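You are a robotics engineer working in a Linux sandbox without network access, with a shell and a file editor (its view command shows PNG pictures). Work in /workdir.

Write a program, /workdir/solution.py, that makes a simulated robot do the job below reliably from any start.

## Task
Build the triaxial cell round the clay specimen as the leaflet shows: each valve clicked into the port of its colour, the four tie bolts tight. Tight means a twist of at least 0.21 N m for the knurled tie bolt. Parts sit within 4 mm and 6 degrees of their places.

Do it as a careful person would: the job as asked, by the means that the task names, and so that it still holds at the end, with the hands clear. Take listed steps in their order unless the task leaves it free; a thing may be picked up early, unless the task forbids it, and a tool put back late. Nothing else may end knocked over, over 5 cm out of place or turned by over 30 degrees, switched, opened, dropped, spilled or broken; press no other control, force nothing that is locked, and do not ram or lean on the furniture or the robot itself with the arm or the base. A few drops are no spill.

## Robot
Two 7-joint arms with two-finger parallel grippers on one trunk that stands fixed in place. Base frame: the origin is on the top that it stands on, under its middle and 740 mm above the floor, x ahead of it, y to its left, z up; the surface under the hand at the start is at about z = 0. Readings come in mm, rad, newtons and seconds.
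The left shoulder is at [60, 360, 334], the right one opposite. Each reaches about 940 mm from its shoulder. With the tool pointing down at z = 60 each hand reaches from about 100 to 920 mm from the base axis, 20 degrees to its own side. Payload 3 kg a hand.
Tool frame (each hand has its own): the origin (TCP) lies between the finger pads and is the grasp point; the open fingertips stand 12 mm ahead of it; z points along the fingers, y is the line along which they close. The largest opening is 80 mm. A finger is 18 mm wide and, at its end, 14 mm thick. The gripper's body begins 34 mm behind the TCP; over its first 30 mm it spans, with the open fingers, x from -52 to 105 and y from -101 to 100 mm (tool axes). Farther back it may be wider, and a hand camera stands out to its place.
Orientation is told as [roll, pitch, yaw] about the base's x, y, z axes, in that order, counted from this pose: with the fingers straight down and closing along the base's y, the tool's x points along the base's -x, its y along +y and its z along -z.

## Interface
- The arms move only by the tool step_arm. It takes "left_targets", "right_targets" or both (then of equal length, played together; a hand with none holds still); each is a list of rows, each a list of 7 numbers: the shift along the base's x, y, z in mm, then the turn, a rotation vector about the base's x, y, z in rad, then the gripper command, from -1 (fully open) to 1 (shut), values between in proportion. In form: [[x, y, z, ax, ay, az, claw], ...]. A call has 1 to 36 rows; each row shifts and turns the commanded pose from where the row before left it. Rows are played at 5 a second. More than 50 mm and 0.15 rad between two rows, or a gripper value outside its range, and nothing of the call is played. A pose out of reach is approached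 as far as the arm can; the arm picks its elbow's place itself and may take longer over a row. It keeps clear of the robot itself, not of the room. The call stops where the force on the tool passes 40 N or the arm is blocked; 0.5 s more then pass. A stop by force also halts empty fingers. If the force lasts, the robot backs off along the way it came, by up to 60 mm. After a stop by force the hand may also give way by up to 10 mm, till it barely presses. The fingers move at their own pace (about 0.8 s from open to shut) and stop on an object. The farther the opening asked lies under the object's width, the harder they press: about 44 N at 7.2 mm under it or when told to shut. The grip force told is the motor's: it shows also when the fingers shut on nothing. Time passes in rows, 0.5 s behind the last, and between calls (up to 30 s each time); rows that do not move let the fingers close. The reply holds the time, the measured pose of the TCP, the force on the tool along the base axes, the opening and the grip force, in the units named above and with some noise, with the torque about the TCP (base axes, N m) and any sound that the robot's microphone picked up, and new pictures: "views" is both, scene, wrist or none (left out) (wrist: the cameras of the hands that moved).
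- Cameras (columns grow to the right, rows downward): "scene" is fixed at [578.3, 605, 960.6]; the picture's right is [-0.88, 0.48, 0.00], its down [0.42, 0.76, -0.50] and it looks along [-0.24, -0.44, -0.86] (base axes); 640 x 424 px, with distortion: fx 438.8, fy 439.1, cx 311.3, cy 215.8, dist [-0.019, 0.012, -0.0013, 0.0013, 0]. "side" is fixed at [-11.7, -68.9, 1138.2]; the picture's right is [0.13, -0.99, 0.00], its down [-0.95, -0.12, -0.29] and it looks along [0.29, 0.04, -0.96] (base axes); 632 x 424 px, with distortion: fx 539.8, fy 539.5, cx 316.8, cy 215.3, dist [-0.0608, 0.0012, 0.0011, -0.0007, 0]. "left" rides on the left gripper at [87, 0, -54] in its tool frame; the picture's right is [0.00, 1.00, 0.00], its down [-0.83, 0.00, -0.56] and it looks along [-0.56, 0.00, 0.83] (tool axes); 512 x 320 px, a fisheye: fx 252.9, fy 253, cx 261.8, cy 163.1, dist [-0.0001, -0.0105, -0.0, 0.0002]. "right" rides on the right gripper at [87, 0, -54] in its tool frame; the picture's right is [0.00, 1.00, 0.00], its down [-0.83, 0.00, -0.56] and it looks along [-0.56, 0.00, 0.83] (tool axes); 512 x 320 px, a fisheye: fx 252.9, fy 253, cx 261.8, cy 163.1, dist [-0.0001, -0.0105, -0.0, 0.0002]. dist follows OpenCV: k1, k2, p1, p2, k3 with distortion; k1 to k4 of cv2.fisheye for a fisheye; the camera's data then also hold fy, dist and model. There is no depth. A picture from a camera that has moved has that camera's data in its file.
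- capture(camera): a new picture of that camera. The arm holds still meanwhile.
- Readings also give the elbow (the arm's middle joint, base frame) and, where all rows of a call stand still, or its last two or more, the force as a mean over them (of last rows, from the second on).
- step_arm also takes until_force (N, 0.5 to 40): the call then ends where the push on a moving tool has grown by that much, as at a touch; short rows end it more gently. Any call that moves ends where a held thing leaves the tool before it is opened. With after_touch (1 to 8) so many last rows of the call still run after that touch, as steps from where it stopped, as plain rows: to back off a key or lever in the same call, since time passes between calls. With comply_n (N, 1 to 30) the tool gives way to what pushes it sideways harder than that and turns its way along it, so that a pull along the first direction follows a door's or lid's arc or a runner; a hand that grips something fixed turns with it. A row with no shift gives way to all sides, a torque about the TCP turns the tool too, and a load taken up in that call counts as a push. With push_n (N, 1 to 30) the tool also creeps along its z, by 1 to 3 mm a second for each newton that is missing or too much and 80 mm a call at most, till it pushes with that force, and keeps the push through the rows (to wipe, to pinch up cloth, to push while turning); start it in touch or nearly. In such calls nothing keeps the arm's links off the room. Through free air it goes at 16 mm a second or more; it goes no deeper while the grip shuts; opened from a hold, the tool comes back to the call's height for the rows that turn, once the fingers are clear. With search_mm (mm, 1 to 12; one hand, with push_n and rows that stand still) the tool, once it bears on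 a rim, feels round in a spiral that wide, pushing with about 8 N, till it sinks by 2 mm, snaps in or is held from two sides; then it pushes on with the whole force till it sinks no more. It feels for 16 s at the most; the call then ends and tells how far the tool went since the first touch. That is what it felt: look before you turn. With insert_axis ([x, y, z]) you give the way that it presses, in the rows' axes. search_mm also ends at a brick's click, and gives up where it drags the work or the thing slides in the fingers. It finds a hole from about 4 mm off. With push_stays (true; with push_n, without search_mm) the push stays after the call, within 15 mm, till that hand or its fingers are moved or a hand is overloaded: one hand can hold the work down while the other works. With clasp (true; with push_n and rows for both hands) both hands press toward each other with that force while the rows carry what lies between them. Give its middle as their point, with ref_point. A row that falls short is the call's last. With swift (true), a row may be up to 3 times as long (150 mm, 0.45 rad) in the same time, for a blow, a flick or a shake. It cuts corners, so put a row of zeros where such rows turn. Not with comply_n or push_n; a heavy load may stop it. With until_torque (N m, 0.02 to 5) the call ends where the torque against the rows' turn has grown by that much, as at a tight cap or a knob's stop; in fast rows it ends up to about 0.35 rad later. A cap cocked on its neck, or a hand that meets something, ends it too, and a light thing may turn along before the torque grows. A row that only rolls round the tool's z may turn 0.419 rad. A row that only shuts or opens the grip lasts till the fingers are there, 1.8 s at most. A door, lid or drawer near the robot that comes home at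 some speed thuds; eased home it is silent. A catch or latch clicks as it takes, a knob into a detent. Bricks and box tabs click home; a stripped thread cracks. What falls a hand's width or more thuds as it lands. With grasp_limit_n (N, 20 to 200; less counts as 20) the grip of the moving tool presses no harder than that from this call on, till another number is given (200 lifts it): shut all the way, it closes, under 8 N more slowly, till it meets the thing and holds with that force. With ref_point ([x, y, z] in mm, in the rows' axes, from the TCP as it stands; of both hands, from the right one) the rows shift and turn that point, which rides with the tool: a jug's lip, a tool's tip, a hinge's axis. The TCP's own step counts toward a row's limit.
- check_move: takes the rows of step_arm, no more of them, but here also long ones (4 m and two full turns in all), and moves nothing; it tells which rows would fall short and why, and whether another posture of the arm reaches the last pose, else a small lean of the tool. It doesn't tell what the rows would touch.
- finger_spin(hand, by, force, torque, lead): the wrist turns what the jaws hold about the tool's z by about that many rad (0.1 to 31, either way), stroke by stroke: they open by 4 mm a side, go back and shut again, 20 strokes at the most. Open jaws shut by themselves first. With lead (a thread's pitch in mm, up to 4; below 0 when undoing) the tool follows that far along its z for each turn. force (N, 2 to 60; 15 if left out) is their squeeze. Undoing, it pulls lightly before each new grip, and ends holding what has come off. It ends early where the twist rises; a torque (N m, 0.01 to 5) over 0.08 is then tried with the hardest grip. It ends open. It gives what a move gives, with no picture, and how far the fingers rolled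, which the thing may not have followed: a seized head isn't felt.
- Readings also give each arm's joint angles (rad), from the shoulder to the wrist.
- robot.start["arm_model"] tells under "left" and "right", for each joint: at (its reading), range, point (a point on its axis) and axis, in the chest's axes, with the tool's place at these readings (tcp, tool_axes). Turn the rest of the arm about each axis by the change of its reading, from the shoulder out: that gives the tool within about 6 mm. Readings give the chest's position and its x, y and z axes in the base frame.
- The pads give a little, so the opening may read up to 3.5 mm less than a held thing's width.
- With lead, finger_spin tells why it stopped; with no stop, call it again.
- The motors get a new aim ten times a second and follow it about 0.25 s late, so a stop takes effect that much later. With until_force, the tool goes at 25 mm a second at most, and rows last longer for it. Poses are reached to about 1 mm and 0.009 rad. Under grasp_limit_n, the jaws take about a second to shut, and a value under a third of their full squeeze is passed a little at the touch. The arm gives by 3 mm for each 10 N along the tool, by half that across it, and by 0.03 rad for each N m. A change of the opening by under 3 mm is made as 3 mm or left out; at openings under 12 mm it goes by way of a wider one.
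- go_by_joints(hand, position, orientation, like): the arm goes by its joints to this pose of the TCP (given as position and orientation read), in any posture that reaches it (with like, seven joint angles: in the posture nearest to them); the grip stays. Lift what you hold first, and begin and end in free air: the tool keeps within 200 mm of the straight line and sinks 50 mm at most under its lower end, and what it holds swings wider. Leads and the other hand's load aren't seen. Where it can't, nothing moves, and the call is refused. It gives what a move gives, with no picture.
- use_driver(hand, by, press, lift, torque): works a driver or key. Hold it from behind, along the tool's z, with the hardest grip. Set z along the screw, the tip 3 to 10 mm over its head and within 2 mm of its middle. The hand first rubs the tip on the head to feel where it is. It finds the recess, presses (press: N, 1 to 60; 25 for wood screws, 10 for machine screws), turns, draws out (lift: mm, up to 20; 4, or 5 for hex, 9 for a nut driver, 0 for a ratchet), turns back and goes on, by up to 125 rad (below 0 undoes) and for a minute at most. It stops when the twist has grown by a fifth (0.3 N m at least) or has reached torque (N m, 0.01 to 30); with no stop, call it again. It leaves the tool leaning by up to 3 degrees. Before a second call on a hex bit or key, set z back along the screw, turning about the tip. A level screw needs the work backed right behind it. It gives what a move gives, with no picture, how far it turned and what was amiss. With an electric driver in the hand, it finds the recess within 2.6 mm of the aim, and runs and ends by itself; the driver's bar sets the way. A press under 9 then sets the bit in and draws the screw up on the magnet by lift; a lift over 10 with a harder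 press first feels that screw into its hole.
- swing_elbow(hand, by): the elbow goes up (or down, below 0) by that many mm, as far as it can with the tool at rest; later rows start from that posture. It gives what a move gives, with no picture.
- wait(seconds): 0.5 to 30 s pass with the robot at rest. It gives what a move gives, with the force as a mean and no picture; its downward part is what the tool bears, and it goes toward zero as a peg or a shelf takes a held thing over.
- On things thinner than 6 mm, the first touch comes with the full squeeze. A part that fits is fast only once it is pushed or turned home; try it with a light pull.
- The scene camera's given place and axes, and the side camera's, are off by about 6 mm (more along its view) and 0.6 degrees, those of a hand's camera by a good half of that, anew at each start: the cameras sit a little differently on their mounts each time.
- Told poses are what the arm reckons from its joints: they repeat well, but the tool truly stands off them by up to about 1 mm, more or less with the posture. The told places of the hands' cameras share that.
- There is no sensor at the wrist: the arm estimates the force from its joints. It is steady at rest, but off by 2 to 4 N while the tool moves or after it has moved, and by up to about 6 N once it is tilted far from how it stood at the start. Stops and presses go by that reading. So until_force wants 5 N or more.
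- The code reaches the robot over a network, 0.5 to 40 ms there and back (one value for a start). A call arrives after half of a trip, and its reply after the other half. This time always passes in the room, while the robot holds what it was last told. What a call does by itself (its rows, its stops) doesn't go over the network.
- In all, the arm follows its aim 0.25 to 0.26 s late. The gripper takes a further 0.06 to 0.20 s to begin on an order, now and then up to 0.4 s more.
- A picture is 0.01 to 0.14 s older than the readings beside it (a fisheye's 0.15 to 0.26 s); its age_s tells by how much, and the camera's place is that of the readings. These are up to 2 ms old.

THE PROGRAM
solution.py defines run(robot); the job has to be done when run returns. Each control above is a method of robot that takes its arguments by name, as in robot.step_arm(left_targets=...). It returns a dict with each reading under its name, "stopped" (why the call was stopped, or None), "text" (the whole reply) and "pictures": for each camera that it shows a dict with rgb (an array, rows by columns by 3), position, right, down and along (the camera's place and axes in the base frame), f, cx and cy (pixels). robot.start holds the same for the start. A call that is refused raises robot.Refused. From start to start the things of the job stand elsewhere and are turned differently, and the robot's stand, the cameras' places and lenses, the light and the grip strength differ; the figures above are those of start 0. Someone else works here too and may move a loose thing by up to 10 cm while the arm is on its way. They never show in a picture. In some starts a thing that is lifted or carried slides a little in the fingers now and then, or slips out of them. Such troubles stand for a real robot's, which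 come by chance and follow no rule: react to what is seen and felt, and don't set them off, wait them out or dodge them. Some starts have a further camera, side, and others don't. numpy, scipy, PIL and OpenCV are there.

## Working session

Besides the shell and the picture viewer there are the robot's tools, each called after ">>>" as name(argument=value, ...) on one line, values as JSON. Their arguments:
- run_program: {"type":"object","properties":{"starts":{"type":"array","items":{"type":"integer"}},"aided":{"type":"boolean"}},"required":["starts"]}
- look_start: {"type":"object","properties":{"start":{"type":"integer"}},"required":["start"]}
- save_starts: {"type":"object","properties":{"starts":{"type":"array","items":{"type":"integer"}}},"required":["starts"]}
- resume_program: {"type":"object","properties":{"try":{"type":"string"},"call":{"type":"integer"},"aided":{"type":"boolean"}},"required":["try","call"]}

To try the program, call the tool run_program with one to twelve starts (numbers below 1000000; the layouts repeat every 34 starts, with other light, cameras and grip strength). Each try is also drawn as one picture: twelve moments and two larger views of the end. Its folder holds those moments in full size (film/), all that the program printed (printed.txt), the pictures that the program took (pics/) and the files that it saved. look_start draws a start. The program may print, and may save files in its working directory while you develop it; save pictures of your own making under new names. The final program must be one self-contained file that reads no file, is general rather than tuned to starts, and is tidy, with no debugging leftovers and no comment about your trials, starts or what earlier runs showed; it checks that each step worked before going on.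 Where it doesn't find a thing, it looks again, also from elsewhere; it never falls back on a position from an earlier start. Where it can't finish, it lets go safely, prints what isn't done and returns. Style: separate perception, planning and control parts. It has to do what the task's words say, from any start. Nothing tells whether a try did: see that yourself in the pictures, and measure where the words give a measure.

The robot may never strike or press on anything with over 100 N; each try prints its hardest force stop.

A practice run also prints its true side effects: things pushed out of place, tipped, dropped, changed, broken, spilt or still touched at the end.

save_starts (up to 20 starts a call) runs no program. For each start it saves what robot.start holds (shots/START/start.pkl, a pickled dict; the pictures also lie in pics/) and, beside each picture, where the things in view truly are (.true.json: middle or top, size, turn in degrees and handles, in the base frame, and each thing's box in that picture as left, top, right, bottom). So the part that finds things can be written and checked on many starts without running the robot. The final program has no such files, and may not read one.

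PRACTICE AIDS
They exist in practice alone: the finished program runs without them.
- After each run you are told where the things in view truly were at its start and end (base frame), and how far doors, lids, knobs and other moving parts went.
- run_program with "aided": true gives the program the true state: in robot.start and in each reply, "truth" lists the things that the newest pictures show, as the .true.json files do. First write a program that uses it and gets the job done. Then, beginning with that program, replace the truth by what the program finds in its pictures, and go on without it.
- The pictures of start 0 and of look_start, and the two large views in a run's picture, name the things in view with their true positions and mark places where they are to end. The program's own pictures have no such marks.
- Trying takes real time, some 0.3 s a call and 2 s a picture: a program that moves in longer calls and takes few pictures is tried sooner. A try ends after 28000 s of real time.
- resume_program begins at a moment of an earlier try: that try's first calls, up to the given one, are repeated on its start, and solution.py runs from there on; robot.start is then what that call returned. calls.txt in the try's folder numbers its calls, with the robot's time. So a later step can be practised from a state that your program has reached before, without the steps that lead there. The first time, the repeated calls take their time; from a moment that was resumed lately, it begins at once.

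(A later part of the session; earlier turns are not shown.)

```bash
cd /workdir; wc -l src/*.py; cat build.sh; cat src/j_job.py
```

```text
    18 src/a_head.py
   145 src/b_geom.py
    58 src/c_parts.py
   172 src/d1_view.py
   182 src/d2_looks.py
   208 src/d3_find.py
    99 src/d4_stock.py
   169 src/e_kin.py
   283 src/f_plan.py
   408 src/g_moves.py
   208 src/h_ctrl.py
   466 src/j_job.py
   426 src/k_steps.py
  2842 total
#!/bin/bash
# usage: build.sh [extra files...]  (no arguments: the final file)
cd /workdir; cat src/*.py "$@" > solution.py; python3 -m py_compile solution.py && wc -l solution.py
# ============================================================================
# The job
# ============================================================================

WayOut = namedtuple("WayOut", "point direction")
Errand = namedtuple("Errand", [*Plan._fields, "parked"])


class Workshop:
    """The robot's moves, looks and grasps, of which the steps of the job are made."""

    def __init__(self, robot):
        self.rig = Rig(robot)
        self.things, self.arms = self.rig.things, list(self.rig.arms.values())
        self.able = self.arms
        self.fitted = []
        self.lost = {}

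    # ---- getting about ----

    def plans(self, arm, options, without=(), opening=None, load=True, other_q=None):
        """The options that the arm can follow, best first."""
        room = self.rig.room(arm, without, other_q)
        steps = 1 if all(o.way[0] is o.way[-1] for o in options) else 4
        return best_ways(room, arm.hand, options, arm.carried(opening, load), arm.q, steps)

    def best_plan(self, arms, options, without, opening=None):
        """The best plan that any of the arms can follow, with the other arm parked; or None.

        The jaws are as wide as each option's note says, unless an opening is given.
        """
        plans = []
        for arm, width in itertools.product(arms, sorted({opening or option.note.opening for option in options})):
            group = [option for option in options if opening or option.note.opening == width]
            other = self.rig.other(arm)
            parked = parking_posture(other.chain, other.q, group[0].way[0].p)
            plans += [(plan, parked) for plan in self.plans(arm, group, without, width, False, parked)[:1]]
        return min((Errand(*plan, parked) for plan, parked in plans), key=lambda plan: plan.cost, default=None)

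    @contextmanager
    def shunning(self, arm, posture):
        """A posture in which the arm fails is shunned from then on."""
        try:
            yield
        except Trouble:
            if arm.holds or not arm.load:
                arm.shunned.append(posture)
            raise

    def travel(self, arm, posture):
        with self.shunning(arm, posture):
            self.rig.travel(arm, posture)

    def go(self, arm, options, tries=3):
        """Takes the arm to the best of the options that it gets to."""
        plans = self.plans(arm, options)
        if not plans:
            raise Trouble(f"the {arm.hand} hand has no room")
        try:
            self.travel(arm, plans[0].entry)
        except Trouble:
            if tries == 1:
                raise
            self.go(arm, options, tries - 1)

    def enter(self, plan):
        """Clears the other arm away, and brings the plan's arm to its entry."""
        arm = self.rig.arms[plan.hand]
        self.park(self.rig.other(arm), plan.parked)
        if not arm.load:
            arm.set_opening(plan.option.note.opening)
        self.travel(arm, plan.entry)
        return arm

    def park(self, arm, posture=PARKING[0]):
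        """Takes an arm out of the way; if the other one hinders that, it goes first."""
        try:
            self.rig.travel(arm, posture, roughly=20)
        except Trouble:
            self.rig.travel(self.rig.other(arm), PARKING[0], roughly=20)
            self.rig.travel(arm, posture, roughly=20)

    def approach(self, arm, tool, direction=EZ, short=0.0, guarded=0.0):
        """Lines up with a pose and goes straight in, to that much short of it; the guarded end goes by feel."""
        start = tool.shifted(direction * dot(arm.pose.p - tool.p, direction))
        if norm(arm.pose.twist_to(start) * vec(1, 1, 1, 100, 100, 100)) > 2:
            arm.glide(start, 60)
        arm.way_out = WayOut(start.p, direction)
        if dot(arm.pose.p - tool.p, direction) > short + guarded + 3:
            arm.glide(tool.shifted((short + guarded) * direction), 70)
        if guarded:
            arm.settle(tool.shifted((short + guarded) * direction))
            arm.glide(tool.shifted(short * direction), 25, until_force=9)
        arm.settle(tool.shifted(short * direction))

    def lower(self, arm, tool, force=6.0, beyond=0.0, speed=8.0, along=0.0):
        """Lowers the load gently to a tool pose, or a little beyond; returns by how much it stayed short."""
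        arm.feel(arm.way_to(tool, along) - beyond * EZ, force, speed)
        self.check_grip(arm)
        return arm.pose.p[2] - tool.p[2]

    def leave(self, arm):
        """Takes the hand back out the way it came in."""
        if arm.way_out:
            point, direction = arm.way_out
            arm.glide(arm.pose.shifted(direction * dot(point - arm.pose.p, direction)), 80)
            arm.way_out = None

    # ---- looking ----

    def survey(self, yaw=0.0):
        """Pictures of the whole table, taken from above everything on it."""
        views = []
        self.things["unseen"] = Pose()
        try:
            for arm in self.arms:
                self.park(self.rig.other(arm))
                arm.set_opening(arm.OPEN)
                side, own = arm.chain.side, []
                for x, y in SURVEY_POINTS[::side]:
                    self.go(arm, viewing_options(arm.eye, vec(x, side * y, 0), 430, side * yaw, 0.3 + abs(yaw)))
                    own.append(self.rig.look(arm))
                arm.eye.white = np.median([view.table_colour() for view in own], axis=0)
                views += own
        finally:
            del self.things["unseen"]
        return views

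    def calibrate(self, arm):
        """Turns the hand round above the base, at two heights, to learn how its camera sits."""
        self.park(self.rig.other(arm))
        base, views = self.things["base"], []
        for height, yaws in ((260, (-3, -1, 1, 3)), (130, (3.4, 1.2, -1.2, -3.4))):
            for yaw in yaws:
                for plan in self.plans(arm, hovering_options(base([0, -24, 0]), height, yaw * np.pi / 4))[:1]:
                    self.travel(arm, plan.entry)
                    views.append(self.of(self.rig.look(arm), "base"))
        fit = calibrate(views, base)
        if fit is None or fit.quality < 0.7:
            raise Trouble(f"the {arm.hand} camera's pictures of the base do not agree")
        self.things["base"] = fit.pose
        return fit

    def get_bearings(self):
        """Finds all things on the table, and learns how the two cameras sit."""
        views = self.survey()
        stock = take_stock(views)
        if len(stock) <= len(STOCK):
            views += self.survey(np.pi / 2)
            stock = take_stock(views)
        if not {"base", "leaflet", "bolt rack"} <= set(stock):
            raise Trouble("the base, the leaflet or the bolt rack is not seen")
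        self.things.update(stock)
        for arm in self.arms[::-1]:
            self.calibrate(arm)
        self.things.update(take_stock(views), base=self.things["base"])

    def of(self, view, name):
        """The view as far as nothing else hides that part in it."""
        loads = {arm.load: arm.pose * arm.held for arm in self.arms if arm.load}
        return view.behind(solids_of({**self.things, **loads}, [name]))

    @property
    def landmark(self):
        """The part by which the cell is found: the base, until the plate hides it."""
        return "plate" if "plate" in self.fitted else "base"

    def note(self, name, pose):
        """Notes where a part is; the rest of the cell goes along with its landmark."""
        if name == self.landmark == "plate":
            pose = Pose.flat(pose.p, self.things[name].yaw + wrap(pose.yaw - self.things[name].yaw, np.pi / 2))
        if name == self.landmark:
            moved = pose * self.things[name].inverse()
            self.things.update({part: moved * self.things[part] for part in ["base"] + self.fitted if part in self.things})
        self.things[name] = pose
        self.lost.pop(name, None)

    def locate(self, view, name):
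        """Finds a resting part in a close view, at its known place or not far from it."""
        view, known = self.of(view, name), self.things[name]
        fit = measure_around([view], name, known)
        pose = fit.pose
        if fit.quality < look_of(name).least - 0.05:
            pose = find([view], name, self.things, [(resting_as(name, known), known.p, 130)])
        if pose is None:
            self.lost[name] = known
            raise Trouble(f"the {name} is not where it was")
        self.note(name, pose)
        return self.things[name]

    def view_from(self, point, distance, yaw, slant=0.0):
        """A picture of a point from about that far and that side, taken by the free hand that gets the best view."""
        free = [arm for arm in self.arms if not arm.load]
        screens = [solid for solid in self.rig.room(free[0]).solids + self.rig.room(free[0]).own if solid.distance(point) > 10]
        options = viewing_options(free[0].eye, point, distance, yaw, 1.0, (slant, 0.3 - slant, 0.15, 0.5, 0.7), screens)
        plan = self.best_plan(free, options, [])
        if plan is None:
            raise Trouble("no hand has room for a look")
        return self.rig.look(self.enter(plan))

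    def lookouts(self, name):
        """Yields pictures in which to search for a part, with the trials for that: near by first, then all over."""
        last = self.lost.get(name)
        as_it_was = [(resting_as(name, last), last.p, 130)] if last else []

        def trials(centre, reach):
            return as_it_was + (hiding_places(name, self.things, centre, reach) if name != self.landmark else [])

        if last:
            yield [self.view_from(last.p - 50 * heading(yaw), 310, yaw) for yaw in (0, 2.1, -2.1)], trials(last.p, 190)
        for yaw in (0.0, np.pi / 2) if not any(arm.load for arm in self.arms) else ():
            yield self.survey(yaw), trials(TABLE_MIDDLE, TABLE_REACH)

    def examine(self, name, pose):
        """Looks closely at a part that may have tumbled; returns how it truly lies, or None if it is not there."""
        if kind_of(name) not in (*LOW_GRIPS, *STUBBY) and pose.axis[2] > 0.8:
            return pose
        middle, size = middle_of(name, pose), TURNED[kind_of(name)][-1][2]
        self.things[name] = pose
        try:
            views = [self.of(self.view_from(middle, 165 + size / 3, yaw, 0.3), name) for yaw in (1.0, 3.1, -1.0)]
        finally:
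            del self.things[name]
        found = find(views, name, self.things, hiding_places(name, self.things, middle, 20 + size / 2))
        return confirmed(views, name, [found, pose] if found else [pose])

    def seek(self, name):
        """Searches for a part that has gone astray."""
        if name != self.landmark:
            self.things.pop(name, None)
        ruled_out = []
        for views, trials in self.lookouts(name):
            views = [self.of(view, name) for view in views]
            pose = piston_in_rack(views, self.things["bolt rack"]) if name == "piston" else None
            if pose:
                return self.note(name, pose)
            for _ in range(3):
                guess = find(views, name, self.things, trials, ruled_out)
                if guess is None:
                    break
                pose = self.examine(name, guess)
                if pose:
                    return self.note(name, pose)
                ruled_out.append(guess.p)
        raise Trouble(f"the {name} is not to be found")

    # ---- grasping and letting go ----

    def check_grip(self, arm):
        if not arm.holds:
            raise Trouble(f"the {arm.load} has left the hand")

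    def check_load(self, arm, view):
        """Makes sure that the hand still holds its load, and sees how it lies there now."""
        self.check_grip(arm)
        fit = measure_held(view, arm.load, arm.held)
        if fit.quality > 0.3:
            arm.held = fit.pose

    def grasp(self, arm, name, pose, grip):
        tool = arm.pose
        arm.set_opening(0, grip.force)
        width = arm.opening
        if abs(width - grip.width) > 3 if grip.width else width < 5:
            arm.set_opening(grip.opening)
            if name not in self.fitted and name in self.things:
                self.lost[name] = pose
            raise Trouble(f"the jaws shut to {width:.0f} mm on the {name}")
        arm.load, arm.grip, arm.held = name, grip._replace(width=width), closed_on(tool, pose, grip)

    def let_go(self, arm):
        """Opens the jaws; returns where that leaves the load."""
        pose = arm.pose * arm.held
        arm.set_opening(arm.grip.release)
        arm.load = None
        return pose

    def reach_for(self, name, options_for, arms):
        """Brings a hand above a part by the best of options_for(name, pose), and takes a close look.

        Returns the arm, and the plan with its way corrected by that look.
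        """
        for _ in range(4):
            planned = self.things[name]
            plan = self.best_plan(arms, options_for(name, planned), [name])
            if plan is None:
                raise Trouble(f"no hand has room at the {name}")
            arm, spot = self.enter(plan), plan.option.note.height * EZ
            pose = self.locate(self.rig.look(arm), name)
            twist = vec(pose(spot) - planned(spot), rotvec_of(turn_onto(planned.axis, pose.axis)))
            if norm(twist[:3]) < 4 and norm(twist[3:]) < 0.15:
                return arm, plan._replace(option=plan.option._replace(way=[tool.nudged(twist) for tool in plan.option.way]))
        raise Trouble(f"the {name} does not keep its place")

    def pick(self, name, options_for, arms):
        arm, plan = self.reach_for(name, options_for, arms)
        with self.shunning(arm, plan.inner):
            self.approach(arm, plan.option.way[0], guarded=26)
            self.grasp(arm, name, self.things[name], plan.option.note)
        del self.things[name]
        self.leave(arm)
        self.check_grip(arm)

    def shoves(self, name, pose):
        return shoves(self.rig.room(self.arms[0], [name]), name, pose)

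    def shove(self, name):
        """Pushes a part along the table with one finger."""
        arm, plan = self.reach_for(name, self.shoves, self.arms)
        (_, end, start, _), before = plan.option.way, self.things[name]
        with self.shunning(arm, plan.inner):
            self.approach(arm, start, guarded=26)
            self.things[name] = self.lost[name] = before.shifted(0.8 * (end.p - start.p))
            arm.glide(end, 25, until_force=12)
        self.leave(arm)
        self.seek(name)
        if norm(self.things[name].p - before.p) < 5:
            arm.shunned.append(plan.inner)

    def stand_up(self, name):
        """Stands a tube that has fallen over on its end."""
        arm, plan = self.reach_for(name, raisings, self.arms)
        _, *swing, mouth, _ = plan.option.way
        pose = self.things[name]
        if dot(pose.axis, mouth.axis) > 0:
            pose = end_for_end(name, pose)
        with self.shunning(arm, plan.inner):
            self.approach(arm, mouth, -mouth.axis, guarded=26)
            self.grasp(arm, name, pose, plan.option.note)
        del self.things[name]
        for tool in swing[::-1]:
            arm.glide(tool, 35)
            arm.way_out = WayOut(arm.pose.p + HOVER * EZ, EZ)
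        self.things[name] = settled(name, self.let_go(arm))
        self.leave(arm)

    def pickers(self, name, pose):
        """The arms that are to pick a part up, so that it ends in a hand that is able to fit it."""
        if pose.axis[2] > 0.8:
            return self.able
        return self.arms if kind_of(name) in STUBBY else [self.rig.other(arm) for arm in self.able]

    def cost_of(self, name, pose, options_for=grasps, arms=None):
        plan = self.best_plan(arms or self.pickers(name, pose), options_for(name, pose), [name])
        return plan.cost if plan else np.inf

    def get_at(self, name):
        """Picks a part up as it is wanted; in a tight corner it makes do with any grasp, or else with a shove."""
        if name not in self.things:
            self.seek(name)
        pose = self.things[name]
        if name == "chamber" and pose.axis[2] < 0.8:
            return self.stand_up(name)
        direct, pinched, shoved = self.cost_of(name, pose), np.inf, np.inf
        if direct > 7:
            pinched = self.cost_of(name, pose, pinches, self.arms) + 2
            shoved = self.cost_of(name, pose, self.shoves, self.arms) + 6
        if direct <= min(pinched, shoved):
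            self.pick(name, grasps, self.pickers(name, pose))
        elif pinched <= shoved:
            self.pick(name, pinches, self.arms)
        else:
            self.shove(name)

    def laying_plan(self, arm):
        """A plan for putting the load down on an open stretch of table, where it is easy to grasp again."""
        name, room = arm.load, self.rig.room(arm, other_q=PARKING[0])
        best, least = None, np.inf
        for spot in open_spots(room, arm.pose.p):
            plan = self.best_plan([arm], laying_options(room, spot, name, arm.held), [], arm.grip.release)
            cost = plan.cost + min(self.cost_of(name, settled(name, plan.option.way[0] * arm.held)), 50) if plan else np.inf
            if cost < least:
                best, least = plan, cost
            if least < 8:
                break
        if best is None:
            raise Trouble(f"there is no room to put the {name} down")
        return best

    def set_aside(self, arm):
        name, plan = arm.load, self.laying_plan(arm)
        self.enter(plan)
        self.approach(arm, plan.option.way[0], short=20)
        self.lower(arm, plan.option.way[0], speed=15)
        pose = self.let_go(arm)
        self.things[name] = settled(name, pose)
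        self.leave(arm)
        if angle_between(pose.axis, self.things[name].axis) > 0.25:
            self.lost[name] = self.things[name]
            self.seek(name)
            # A short part's ends look alike from the side, but it has not swapped them.
            found = self.things[name]
            if name in STUBBY and abs(found.axis[2]) < 0.8 and dot(found.axis, pose.axis) < -0.3:
                self.things[name] = end_for_end(name, found)

    def hand_over(self, giver):
        """Passes a part that is held low to the other hand, which takes its top."""
        taker, name = self.rig.other(giver), giver.load
        grip = GRIPS[kind_of(name)]
        self.check_load(giver, self.rig.look(giver))
        for _ in range(3):
            held = giver.held
            grip = grip._replace(height=max(grip.height, giver.grip.height + 24, held.inverse().p[2] + 24))
            for offer in self.plans(giver, offering_options(held, grip.height, giver.chain.side)):
                tool = offer.option.way[0]
                takes = self.plans(taker, taking_options(tool, tool * held, grip), [name], grip.opening, other_q=offer.inner)
                if takes:
                    break
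            else:
                self.set_aside(giver)
                raise Trouble(f"the hands have no room to pass the {name}")
            self.travel(giver, offer.inner)
            self.check_load(giver, self.rig.look(giver))
            if angle_between(held.axis, giver.held.axis) < 0.12:
                break
        taker.set_opening(grip.opening)
        self.travel(taker, takes[0].entry)
        view = self.rig.look(taker)
        self.check_grip(giver)
        pose = measure([view], name, giver.pose * giver.held, vec(1.5, 1.5, 1.5, 0.01, 0.01, 0.01), reach=6).pose
        take = min((o.way[0] for o in taking_options(giver.pose, pose, grip)), key=lambda t: norm(taker.pose.twist_to(t)[3:]))
        self.approach(taker, take, -take.axis, guarded=18)
        self.grasp(taker, name, pose, grip)
        self.let_go(giver)
        giver.way_out = WayOut(backed_off(giver.pose).p, -giver.pose.axis)
        self.leave(giver)
        self.leave(taker)

    def take(self, name):
        """Gets a part, by its top, into a hand that is able to fit it; returns that arm."""
        for _ in range(12):
            arm = next((arm for arm in self.arms if arm.load == name), None)
            if arm is None:
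                self.get_at(name)
            elif arm.grip.use == "fit" and arm in self.able and arm.held.axis[2] < -0.7:
                return arm
            elif arm.grip.use == "pass" and self.rig.other(arm) in self.able:
                self.hand_over(arm)
            else:
                self.set_aside(arm)
        raise Trouble(f"the {name} does not come into a hand as it should")

    def note_loss(self, name, pose):
        """Notes where a part has gone that left the hand at that pose.  A bolt that ran through the plate stands in it."""
        if name in BOLTS and "plate" in self.fitted:
            holes = self.things["plate"](BOLT_HOLES)
            hole = holes[norm(holes - pose.p).argmin()]
            if norm((hole - pose.p)[:2]) < 10 and pose.p[2] < hole[2]:
                self.things[name] = Pose(vec(hole[:2], DECK))
                return
        self.lost[name] = settled(name, pose)

    def recover(self):
        """Brings the hands back into free air after a trouble, and looks for what has gone astray."""
        for arm in sorted(self.arms, key=lambda arm: arm.way_out is None):
            arm.rest()
            if arm.load and not arm.holds:
                self.note_loss(arm.load, arm.pose * arm.held)
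                arm.load = None
            if not arm.load and arm.asked_opening == 0:
                arm.set_opening(arm.grip.release)
            self.leave(arm)
        for name in list(self.lost):
            self.seek(name)
```

```bash
cd /workdir; cat src/k_steps.py
```

```text
# Where each stacked part's underside comes to rest, and the height that it must clear to get there.
SEATS = {"ring": (22.0, 44), "stone 1": (44.0, 44), "specimen": (50.4, 50.4), "stone 2": (126.4, 126.4),
         "cap": (132.8, 132.8), "chamber": (27.0, 154), "plate": (161.0, 167)}
PLATE_TOP = SEATS["plate"][0] + PLATE_FACE
BUSH_TOP = 207.0
VALVE_SEAT = 12.0
THREAD_START, NEARLY_HOME, THREAD_END = 19.3, 12.7, 11.5
LEAD = 1.25 / (2 * np.pi)
FIRST_TURN, LAST_PULL, AT_ONCE = 1.2, 0.7, 0.6
PISTON_SEAT = 148.5
ANVIL_SOCKET = 11.5
PATIENCE = 6000.0


class Builder(Workshop):
    """The steps of the leaflet."""

    def __init__(self, robot):
        super().__init__(robot)
        self.snug = set()
        self.attempt = 0

    # ---- setting a part on the cell ----

    def refit(self, view, name):
        """The pose of a part of the cell, brought up to date if there is a view."""
        if view:
            self.locate(view, self.landmark)
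            if self.landmark == "plate":
                base = measure([self.of(view, "base")], "base", self.things["base"], vec(1, 1, 0, 0, 0, 0.01), reach=3)
                if base.quality > 0.7 and base.seen > 60:
                    self.things["base"] = base.pose
        return self.things[name]

    def seat_on(self, name, height, point=(0, 0, 0)):
        """A seat is a function from a view, or None, to a point and the direction up from it."""
        return lambda view: (vec(self.refit(view, name)(point)[:2], height), EZ)

    def setting_plan(self, arm, name, held, seat, depth):
        """A plan for setting a held part on its seat, from well above what lies depth above that; or None."""
        beneath = [part for part in ["base"] + self.fitted if kind_of(part) not in ("valve", "bolt")]
        yaw = self.things["base"].yaw if name == "plate" else None
        options = setting_options(held, seat(None)[0], depth + 35, yaw, FIRST_TURN if name in BOLTS else 0.0)
        return self.best_plan([arm], options, beneath + [name], GRIPS[kind_of(name)].width)

    def fetch(self, name, seat, depth):
        """Gets a part into a hand that has room to set it on its seat; returns that arm."""
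        grip = GRIPS[kind_of(name)]
        holds = {arm: arm.held if arm.load == name and arm.grip.use == "fit" else
                 Pose.tool([0, grip.offset, grip.height]).inverse() for arm in self.arms}
        self.able = [arm for arm in self.arms if self.setting_plan(arm, name, holds[arm], seat, depth)] or self.arms
        return self.take(name)

    def bring(self, arm, seat, depth):
        """Carries the load to above its seat, and returns the tool pose that sets it there."""
        for _ in range(3):
            plan = self.setting_plan(arm, arm.load, arm.held, seat, depth)
            if plan is None:
                raise Trouble(f"the {arm.hand} hand has no room to fit the {arm.load}")
            self.enter(plan)
            tool = self.aim(arm, plan.option.way[-2], seat)
            change = plan.option.way[-2].twist_to(tool)
            if norm(change[:3]) < 12 and norm(change[3:]) < 0.2:
                return tool
        raise Trouble(f"the {arm.load} does not come to its place")

    def aim(self, arm, tool, seat):
        """Corrects a tool pose for setting the load on its seat, by a picture of both."""
        view = self.rig.look(arm)
        self.check_load(arm, view)
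        point, axis = seat(view)
        return aligned(tool, arm.held, point, axis, self.things["base"].yaw if arm.load == "plate" else None)

    def hover(self, arm, seat, depth):
        """Brings the load to just above what lies depth above its seat; returns the seated tool pose."""
        first = self.bring(arm, seat, depth)
        self.approach(arm, first, first.R @ arm.held.axis, depth + 8)
        tool = self.aim(arm, first, seat)
        if norm(tool.p - first.p) > 12:
            raise Trouble(f"the {arm.load} or its place has moved")
        return tool

    def dab(self, arm, tool, sink, pivot=0.0, proof=None):
        """Dabs round an opening with the load's end until that sinks in; returns how far off it went in.

        At the tool pose the end is thought to be level with the opening's rim.  Once in, it sinks
        freely by sink.  With a pivot, the load is not shifted but swung about a point that far up it.
        A proof is a test of being in, for where the rim's height is in doubt.
        """
        end, axes = tool(arm.held.p), axes_at(tool, arm.held)
        spread = vec(0.7 + norm(arm.held.p) / 250, 1.2 if pivot else 0.7) * (1 + self.attempt / 3)
        rim, touches, up = -0.5, [], axes[2]
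        for _ in range(25):
            offset = likeliest_spot([t[:2] for t in touches if t[2] > rim - sink / 2], spread) @ axes[:2]
            trial = swung(tool, end + pivot * up, end, offset) if pivot else tool.shifted(offset)
            above = trial.shifted((rim + (3 if touches else 6.5)) * up)
            if pivot:
                arm.glide(above, 40)
            arm.settle(above, 0.5, pivot)
            self.lower(arm, trial.shifted((rim - sink - 1) * up), along=pivot)
            touch = axes @ (arm.pose(arm.held.p) - end)
            sunk = touch[2] < rim - sink / 2
            if ((sunk or not touches) and proof()) if proof else sunk:
                return touch[:2] @ axes[:2]
            rim = max(rim, touch[2])
            touches.append(touch)
            arm.glide(arm.pose.shifted((rim + 3 - dot(arm.pose(arm.held.p) - end, up)) * up), 20)
        raise Trouble(f"the {arm.load} does not find its way in")

    def thread(self, arm, seat, depth, sink):
        """Feeds the load's end into an opening that lies depth above its seat; returns the seated tool pose."""
        tool = self.hover(arm, seat, depth)
        return tool.shifted(self.dab(arm, tool.shifted(depth * tool.R @ arm.held.axis), sink))

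    def gauge(self, arm, tool, doubt):
        """Learns by a touch how far a rod hangs out of the fingers; returns by how much more than was thought.

        At the tool pose its end is thought, to within doubt, to rest on a face.
        """
        arm.glide(tool.shifted(doubt * EZ), 30)
        more = self.lower(arm, tool, 7, beyond=doubt) + 0.5
        if more < 2 - doubt:
            raise Trouble(f"the {arm.load} meets nothing beside its hole")
        arm.held = arm.held.shifted(-more * arm.held.axis)
        arm.glide(arm.pose.shifted(4 * EZ), 20)
        return more

    def start_rod(self, arm, seat, depth, sink):
        """Starts a long rod into its hole in the plate and stands it straight; returns the seated tool pose.

        Where its end goes in tells how it hangs in the fingers.
        """
        tool = self.hover(arm, seat, depth + 6)
        point, up, closing = tool(arm.held.p), tool.R @ arm.held.axis, tool.R[:, 1]
        inward = heading(bearing(self.things["plate"].p - point))
        tool = tool.shifted(self.gauge(arm, tool.shifted(depth * up + 11 * inward), 14) * up)
        offset = 0.8 * self.dab(arm, tool.shifted(depth * up), sink)
        aside = closing * dot(offset, closing)
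        arm.held = tool.inverse() * swung(tool * arm.held, tool.p, point, aside - offset)
        tool = aligned(tool, arm.held, point + aside, up)
        arm.settle(tool.shifted(dot(arm.pose.p - tool.p, up) * up))
        return tool

    def press(self, arm, tool, most, is_home):
        """Pushes the load down by short steps until it is home or the push has grown by most; tells which."""
        unloaded = arm.force[2]
        for _ in range(14):
            if is_home() or arm.force[2] - unloaded > most or arm.shift(vec(0.6 * (tool.p - arm.pose.p)[:2], -1.8, 0, 0, 0), 10):
                break
        return is_home()

    def release(self, arm, height):
        """Lets go of a part that is fitted at that height."""
        name, pose = arm.load, self.let_go(arm)
        self.things[name] = Pose.flat(vec(pose.p[:2], height), pose.yaw)
        self.fitted.append(name)
        self.leave(arm)

    def inspect(self, name, arm, allowed):
        """Makes sure that a part sits on the cell's axis; if not, it counts as not fitted.

        The first look is taken by the arm that has just set it there, if there is one.
        """
        view = arm and self.rig.look(arm)
        for yaw in (0.0, 2.1, None):
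            if view:
                if name != "plate":
                    self.refit(view, name)
                fit = measure_around([self.of(view, name)], name, self.things[name])
                if fit.quality > look_of(name).least - 0.05:
                    break
            if yaw is None:
                self.fitted.remove(name)
                self.lost[name] = self.things[name]
                raise Trouble(f"the {name} is not on the cell")
            view = self.view_from(self.things[name].p, 260, yaw)
        self.things[name] = fit.pose
        marks = BOLT_HOLES if name == "plate" else np.zeros((1, 3))
        off = cdist(fit.pose(marks)[:, :2], self.things["base"](marks)[:, :2]).min(1).max()
        if off > min(allowed + 0.5 * self.attempt, 3.5):
            self.fitted.remove(name)
            raise Trouble(f"the {name} sits {off:.1f} mm off")

    # ---- the steps ----

    def fit_valve(self, name):
        if name in self.fitted:
            return
        seat, depth = self.seat_on("base", VALVE_SEAT, PORTS[VALVES.index(name)]), DECK + 0.6 - VALVE_SEAT
        arm = self.fetch(name, seat, depth)
        self.rig.sounds.clear()
        tool = self.thread(arm, seat, depth, 2.9)
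        if not self.press(arm, tool, 29, lambda: any("snap" in sound for sound in self.rig.sounds)):
            raise Trouble(f"the {name} does not click")
        self.release(arm, VALVE_SEAT)

    def fit_valves(self):
        """Fits the valves, each time the one that is easiest to grasp."""
        failures = {name: 0 for name in VALVES if name not in self.fitted}
        while failures:
            costs = {name: self.cost_of(name, self.things[name], arms=self.arms) for name in failures if name in self.things}
            name = min(failures, key=lambda name: 100 * failures[name] + min(costs.get(name, 50), 50))
            try:
                self.persist(self.fit_valve, name, attempts=3)
                del failures[name]
            except Trouble:
                failures[name] += 1
                self.empty_hands()
                if failures[name] == 3:
                    raise

    def stack(self, name):
        arm = None
        if name not in self.fitted:
            height, clears = SEATS[name]
            let_go_at = SPIGOT_TOP + 0.7 if name == "ring" else height
            seat = self.seat_on("chamber" if name == "plate" else "base", let_go_at)
            arm = self.fetch(name, seat, clears - let_go_at)
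            tool = self.hover(arm, seat, clears - let_go_at)
            # A part that only has to stand on a face may have slid in the fingers, and then touches it early.
            early = 8.0 if kind_of(name) in FACE_TO_FACE else 2.5
            for level in sorted({clears - let_go_at + 3.5, 12 if name == "chamber" else 3.5}, reverse=True):
                short = self.lower(arm, tool.shifted(level * EZ), 8 if level > 4 else 6, speed=25 if name == "chamber" else 8)
                if short > max(early - level, 3):
                    raise Trouble(f"something is in the way of the {name}")
                arm.settle(tool.shifted((level + max(short, 0)) * EZ), 0.5)
            if self.lower(arm, tool, beyond=0 if name == "ring" else 1.5) > early:
                raise Trouble(f"the {name} does not go down to its seat")
            self.release(arm, height)
        self.inspect(name, arm, 3.0 if name == "ring" else 2.0)

    def bolt_seat(self, name):
        """The line from a bolt's threaded hole in the base through the plate's hole above it."""
        def seat(view):
            above = self.refit(view, "plate")(BOLT_HOLES + PLATE_FACE * EZ)
            thread = self.things["base"](BOLT_HOLES[BOLTS.index(name)] + THREAD_START * EZ)
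            return thread, unit(above[norm(above - thread).argmin()] - thread)
        return seat

    def catch_thread(self, arm, tool):
        """Feels for the base's hole with a bolt that runs through the plate, and starts it in the thread.

        At the tool pose its end is thought to be level with the deck.  The grip is light, so that
        the bolt can give when the thread draws it in.
        """
        def is_fast():
            return arm.holds and arm.starts_thread(FIRST_TURN)

        arm.set_opening(0, 20)
        try:
            self.dab(arm, tool, DECK - THREAD_START - 0.3, PLATE_TOP - 5 - DECK, is_fast)
        except Trouble:
            if not is_fast():
                raise

    def insert_bolt(self, name):
        """Feeds a bolt through the plate and starts it in its thread."""
        if name in self.fitted:
            return
        seat, depth = self.bolt_seat(name), PLATE_TOP - THREAD_START
        arm = self.fetch(name, seat, depth + 6)
        tool = self.start_rod(arm, seat, depth, 8.0)
        up = tool.R @ arm.held.axis
        for height in np.linspace(depth - 10, 10, 4)[1:]:
            if self.lower(arm, tool.shifted(height * up), 10, speed=25, along=depth - height) > 3:
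                raise Trouble(f"the {name} sticks in the plate")
        self.catch_thread(arm, tool.shifted((DECK - THREAD_START) * up))
        arm.way_out = WayOut(arm.pose.p + HOVER * EZ, EZ)
        self.release(arm, THREAD_START - FIRST_TURN * LEAD)

    def head_of(self, name, view=None):
        """Where a bolt in the cell is to be gripped."""
        foot, up = self.bolt_seat(name)(view)
        return vec((foot + up * (PLATE_TOP - THREAD_START))[:2], self.things[name].p[2] + GRIPS["bolt"].height)

    def sink(self, name, by):
        """Notes that a bolt has gone down by that much."""
        bolt = self.things[name]
        self.things[name] = bolt.shifted(-min(by, bolt.p[2] - THREAD_END) * EZ)

    def strokes(self, name, angles):
        """Grips a bolt's head again and again; yields the arm and the angle that it may turn by each time."""
        grip, head = GRIPS["bolt"], self.head_of(name)
        plan = self.best_plan(self.arms, winding_options(head, angles), [name])
        if plan is None:
            raise Trouble(f"no hand has room to turn the {name}")
        arm = self.enter(plan)
        aimed = plan.option.way[-2].shifted(self.head_of(name, self.rig.look(arm)) - head)

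        def tool():
            return Pose(vec(aimed.p[:2], self.things[name].p[2] + grip.height), aimed.R)

        self.approach(arm, tool(), guarded=22)
        arm.way_out = WayOut(plan.option.way[-1].p, EZ)
        for _ in range(int(7 * np.pi / plan.option.note.angle) + 9):
            self.grasp(arm, name, Pose(tool().p - grip.height * EZ), grip)
            arm.load = None
            yield arm, plan.option.note.angle
            arm.set_opening(grip.release)
            arm.roll(-arm.rolled_since(aimed))
            arm.settle(tool())
        raise Trouble(f"the {name} turns and turns without getting tight")

    def take_hand_off(self, arm):
        arm.set_opening(arm.grip.release)
        self.leave(arm)

    def run_down(self, name):
        """Screws a bolt nearly home."""
        for arm, stroke in self.strokes(name, (4.4, 3.2, 2.0, 1.2)):
            to_go = (self.things[name].p[2] - NEARLY_HOME) / LEAD
            stroke = np.clip(to_go, 0.3, stroke)
            arm.shift(vec(0, 0, -0.7, 0, 0, 0), 10)
            if arm.roll(stroke):
                raise Trouble(f"the {name} does not turn")
            self.sink(name, stroke * LEAD)
            if to_go - stroke < 0.3:
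                return self.take_hand_off(arm)

    def draw_tight(self, name):
        """Turns a bolt until it resists two new grips at once, so that the fingers slip on it.

        That takes well over the twist asked for.  Returns the angle that it turned without resisting.
        """
        given, firm = 0.0, 0
        for arm, stroke in self.strokes(name, (2.0, 1.2) if name in self.snug else (3.8, 2.6, 2.0, 1.2)):
            turned, resisted = arm.wind(stroke - LAST_PULL, 0.12)
            if resisted:
                arm.roll(LAST_PULL, 0.12)
            self.sink(name, turned * LEAD)
            given, firm = given + turned, firm + 1 if resisted and turned < AT_ONCE else 0
            if firm == 2:
                self.snug.add(name)
                self.take_hand_off(arm)
                return given

    def tighten(self):
        """Runs the bolts down and draws them tight crosswise, round by round, until none gives any more."""
        for name in BOLTS:
            self.persist(self.run_down, name, attempts=4)
        for _ in range(5):
            if max([self.persist(self.draw_tight, name, attempts=4) for name in BOLTS]) < 2 * AT_ONCE:
                return
        print("The bolts still gave a little in the last round.")

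    def fit_piston(self, name):
        """Pushes the piston through the bush, in which it rubs, down into the cap's recess."""
        if name in self.fitted:
            return
        seat, depth = self.seat_on("plate", PISTON_SEAT), BUSH_TOP - PISTON_SEAT
        arm = self.fetch(name, seat, depth + 6)
        tool = self.start_rod(arm, seat, depth, 5.0)
        for height in (38, 20, 9):
            if arm.shift(vec(arm.way_to(tool.shifted(height * EZ), depth - height - 20), 0, 0, 0), 15):
                raise Trouble("the piston sticks in the bush")
        self.lower(arm, tool, 6, beyond=6, speed=5)
        if arm.pose.p[2] > tool.p[2] + 3:
            raise Trouble("the piston does not reach the cap's recess")
        self.release(arm, (arm.pose * arm.held).p[2])

    def fit_anvil(self, name):
        arm = None
        if name not in self.fitted:
            height = self.things["piston"].p[2] + TURNED["piston"][0][2] - ANVIL_SOCKET
            seat = self.seat_on("plate", height)
            arm = self.fetch(name, seat, ANVIL_SOCKET)
            tool = self.thread(arm, seat, ANVIL_SOCKET, 5.5)
            self.press(arm, tool, 12, lambda: arm.pose.p[2] < tool.p[2] + 1.8)
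            if arm.pose.p[2] > tool.p[2] + 3:
                raise Trouble("the anvil does not go down on the piston")
            self.release(arm, height)
        self.inspect(name, arm, 3.0)

    # ---- the whole ----

    def persist(self, step, *arguments, attempts=6):
        """Does a step; after a trouble it puts things right and tries again."""
        for self.attempt in range(attempts):
            try:
                if self.attempt:
                    self.recover()
                return step(*arguments)
            except Trouble as trouble:
                print(f"Trouble: {trouble}.")
                if self.attempt == attempts - 1 or self.rig.reply["clock"] > PATIENCE:
                    raise

    def empty_hands(self):
        """Gets the hands out of the work, and puts down on the table what they hold."""
        self.lost.clear()
        self.recover()
        for arm in self.arms:
            if arm.load:
                self.set_aside(arm)

    def stand_back(self):
        self.empty_hands()
        for arm in self.arms:
            self.park(arm)

    def steps(self):
        """The leaflet's steps in their order, each with its title."""
        def tried(step, *arguments):
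            return lambda: self.persist(step, *arguments)

        return [("finding the parts", tried(self.get_bearings)), ("valves", self.fit_valves),
                *[(name, tried(self.stack, name)) for name in SEATS],
                *[(name, tried(self.insert_bolt, name)) for name in BOLTS], ("tightening", self.tighten),
                ("piston", tried(self.fit_piston, "piston")), ("anvil", tried(self.fit_anvil, "anvil"))]


def run(robot):
    job = Builder(robot)
    steps = job.steps()
    try:
        while steps:
            steps[0][1]()
            steps.pop(0)
        print("The cell is built.")
    except Exception as error:
        print(f"Stopped: {error}. Not done:", ", ".join(title for title, _ in steps))
    try:
        job.persist(job.stand_back, attempts=3)
    except Trouble:
        print("The arms could not be taken back to their places of rest.")
```

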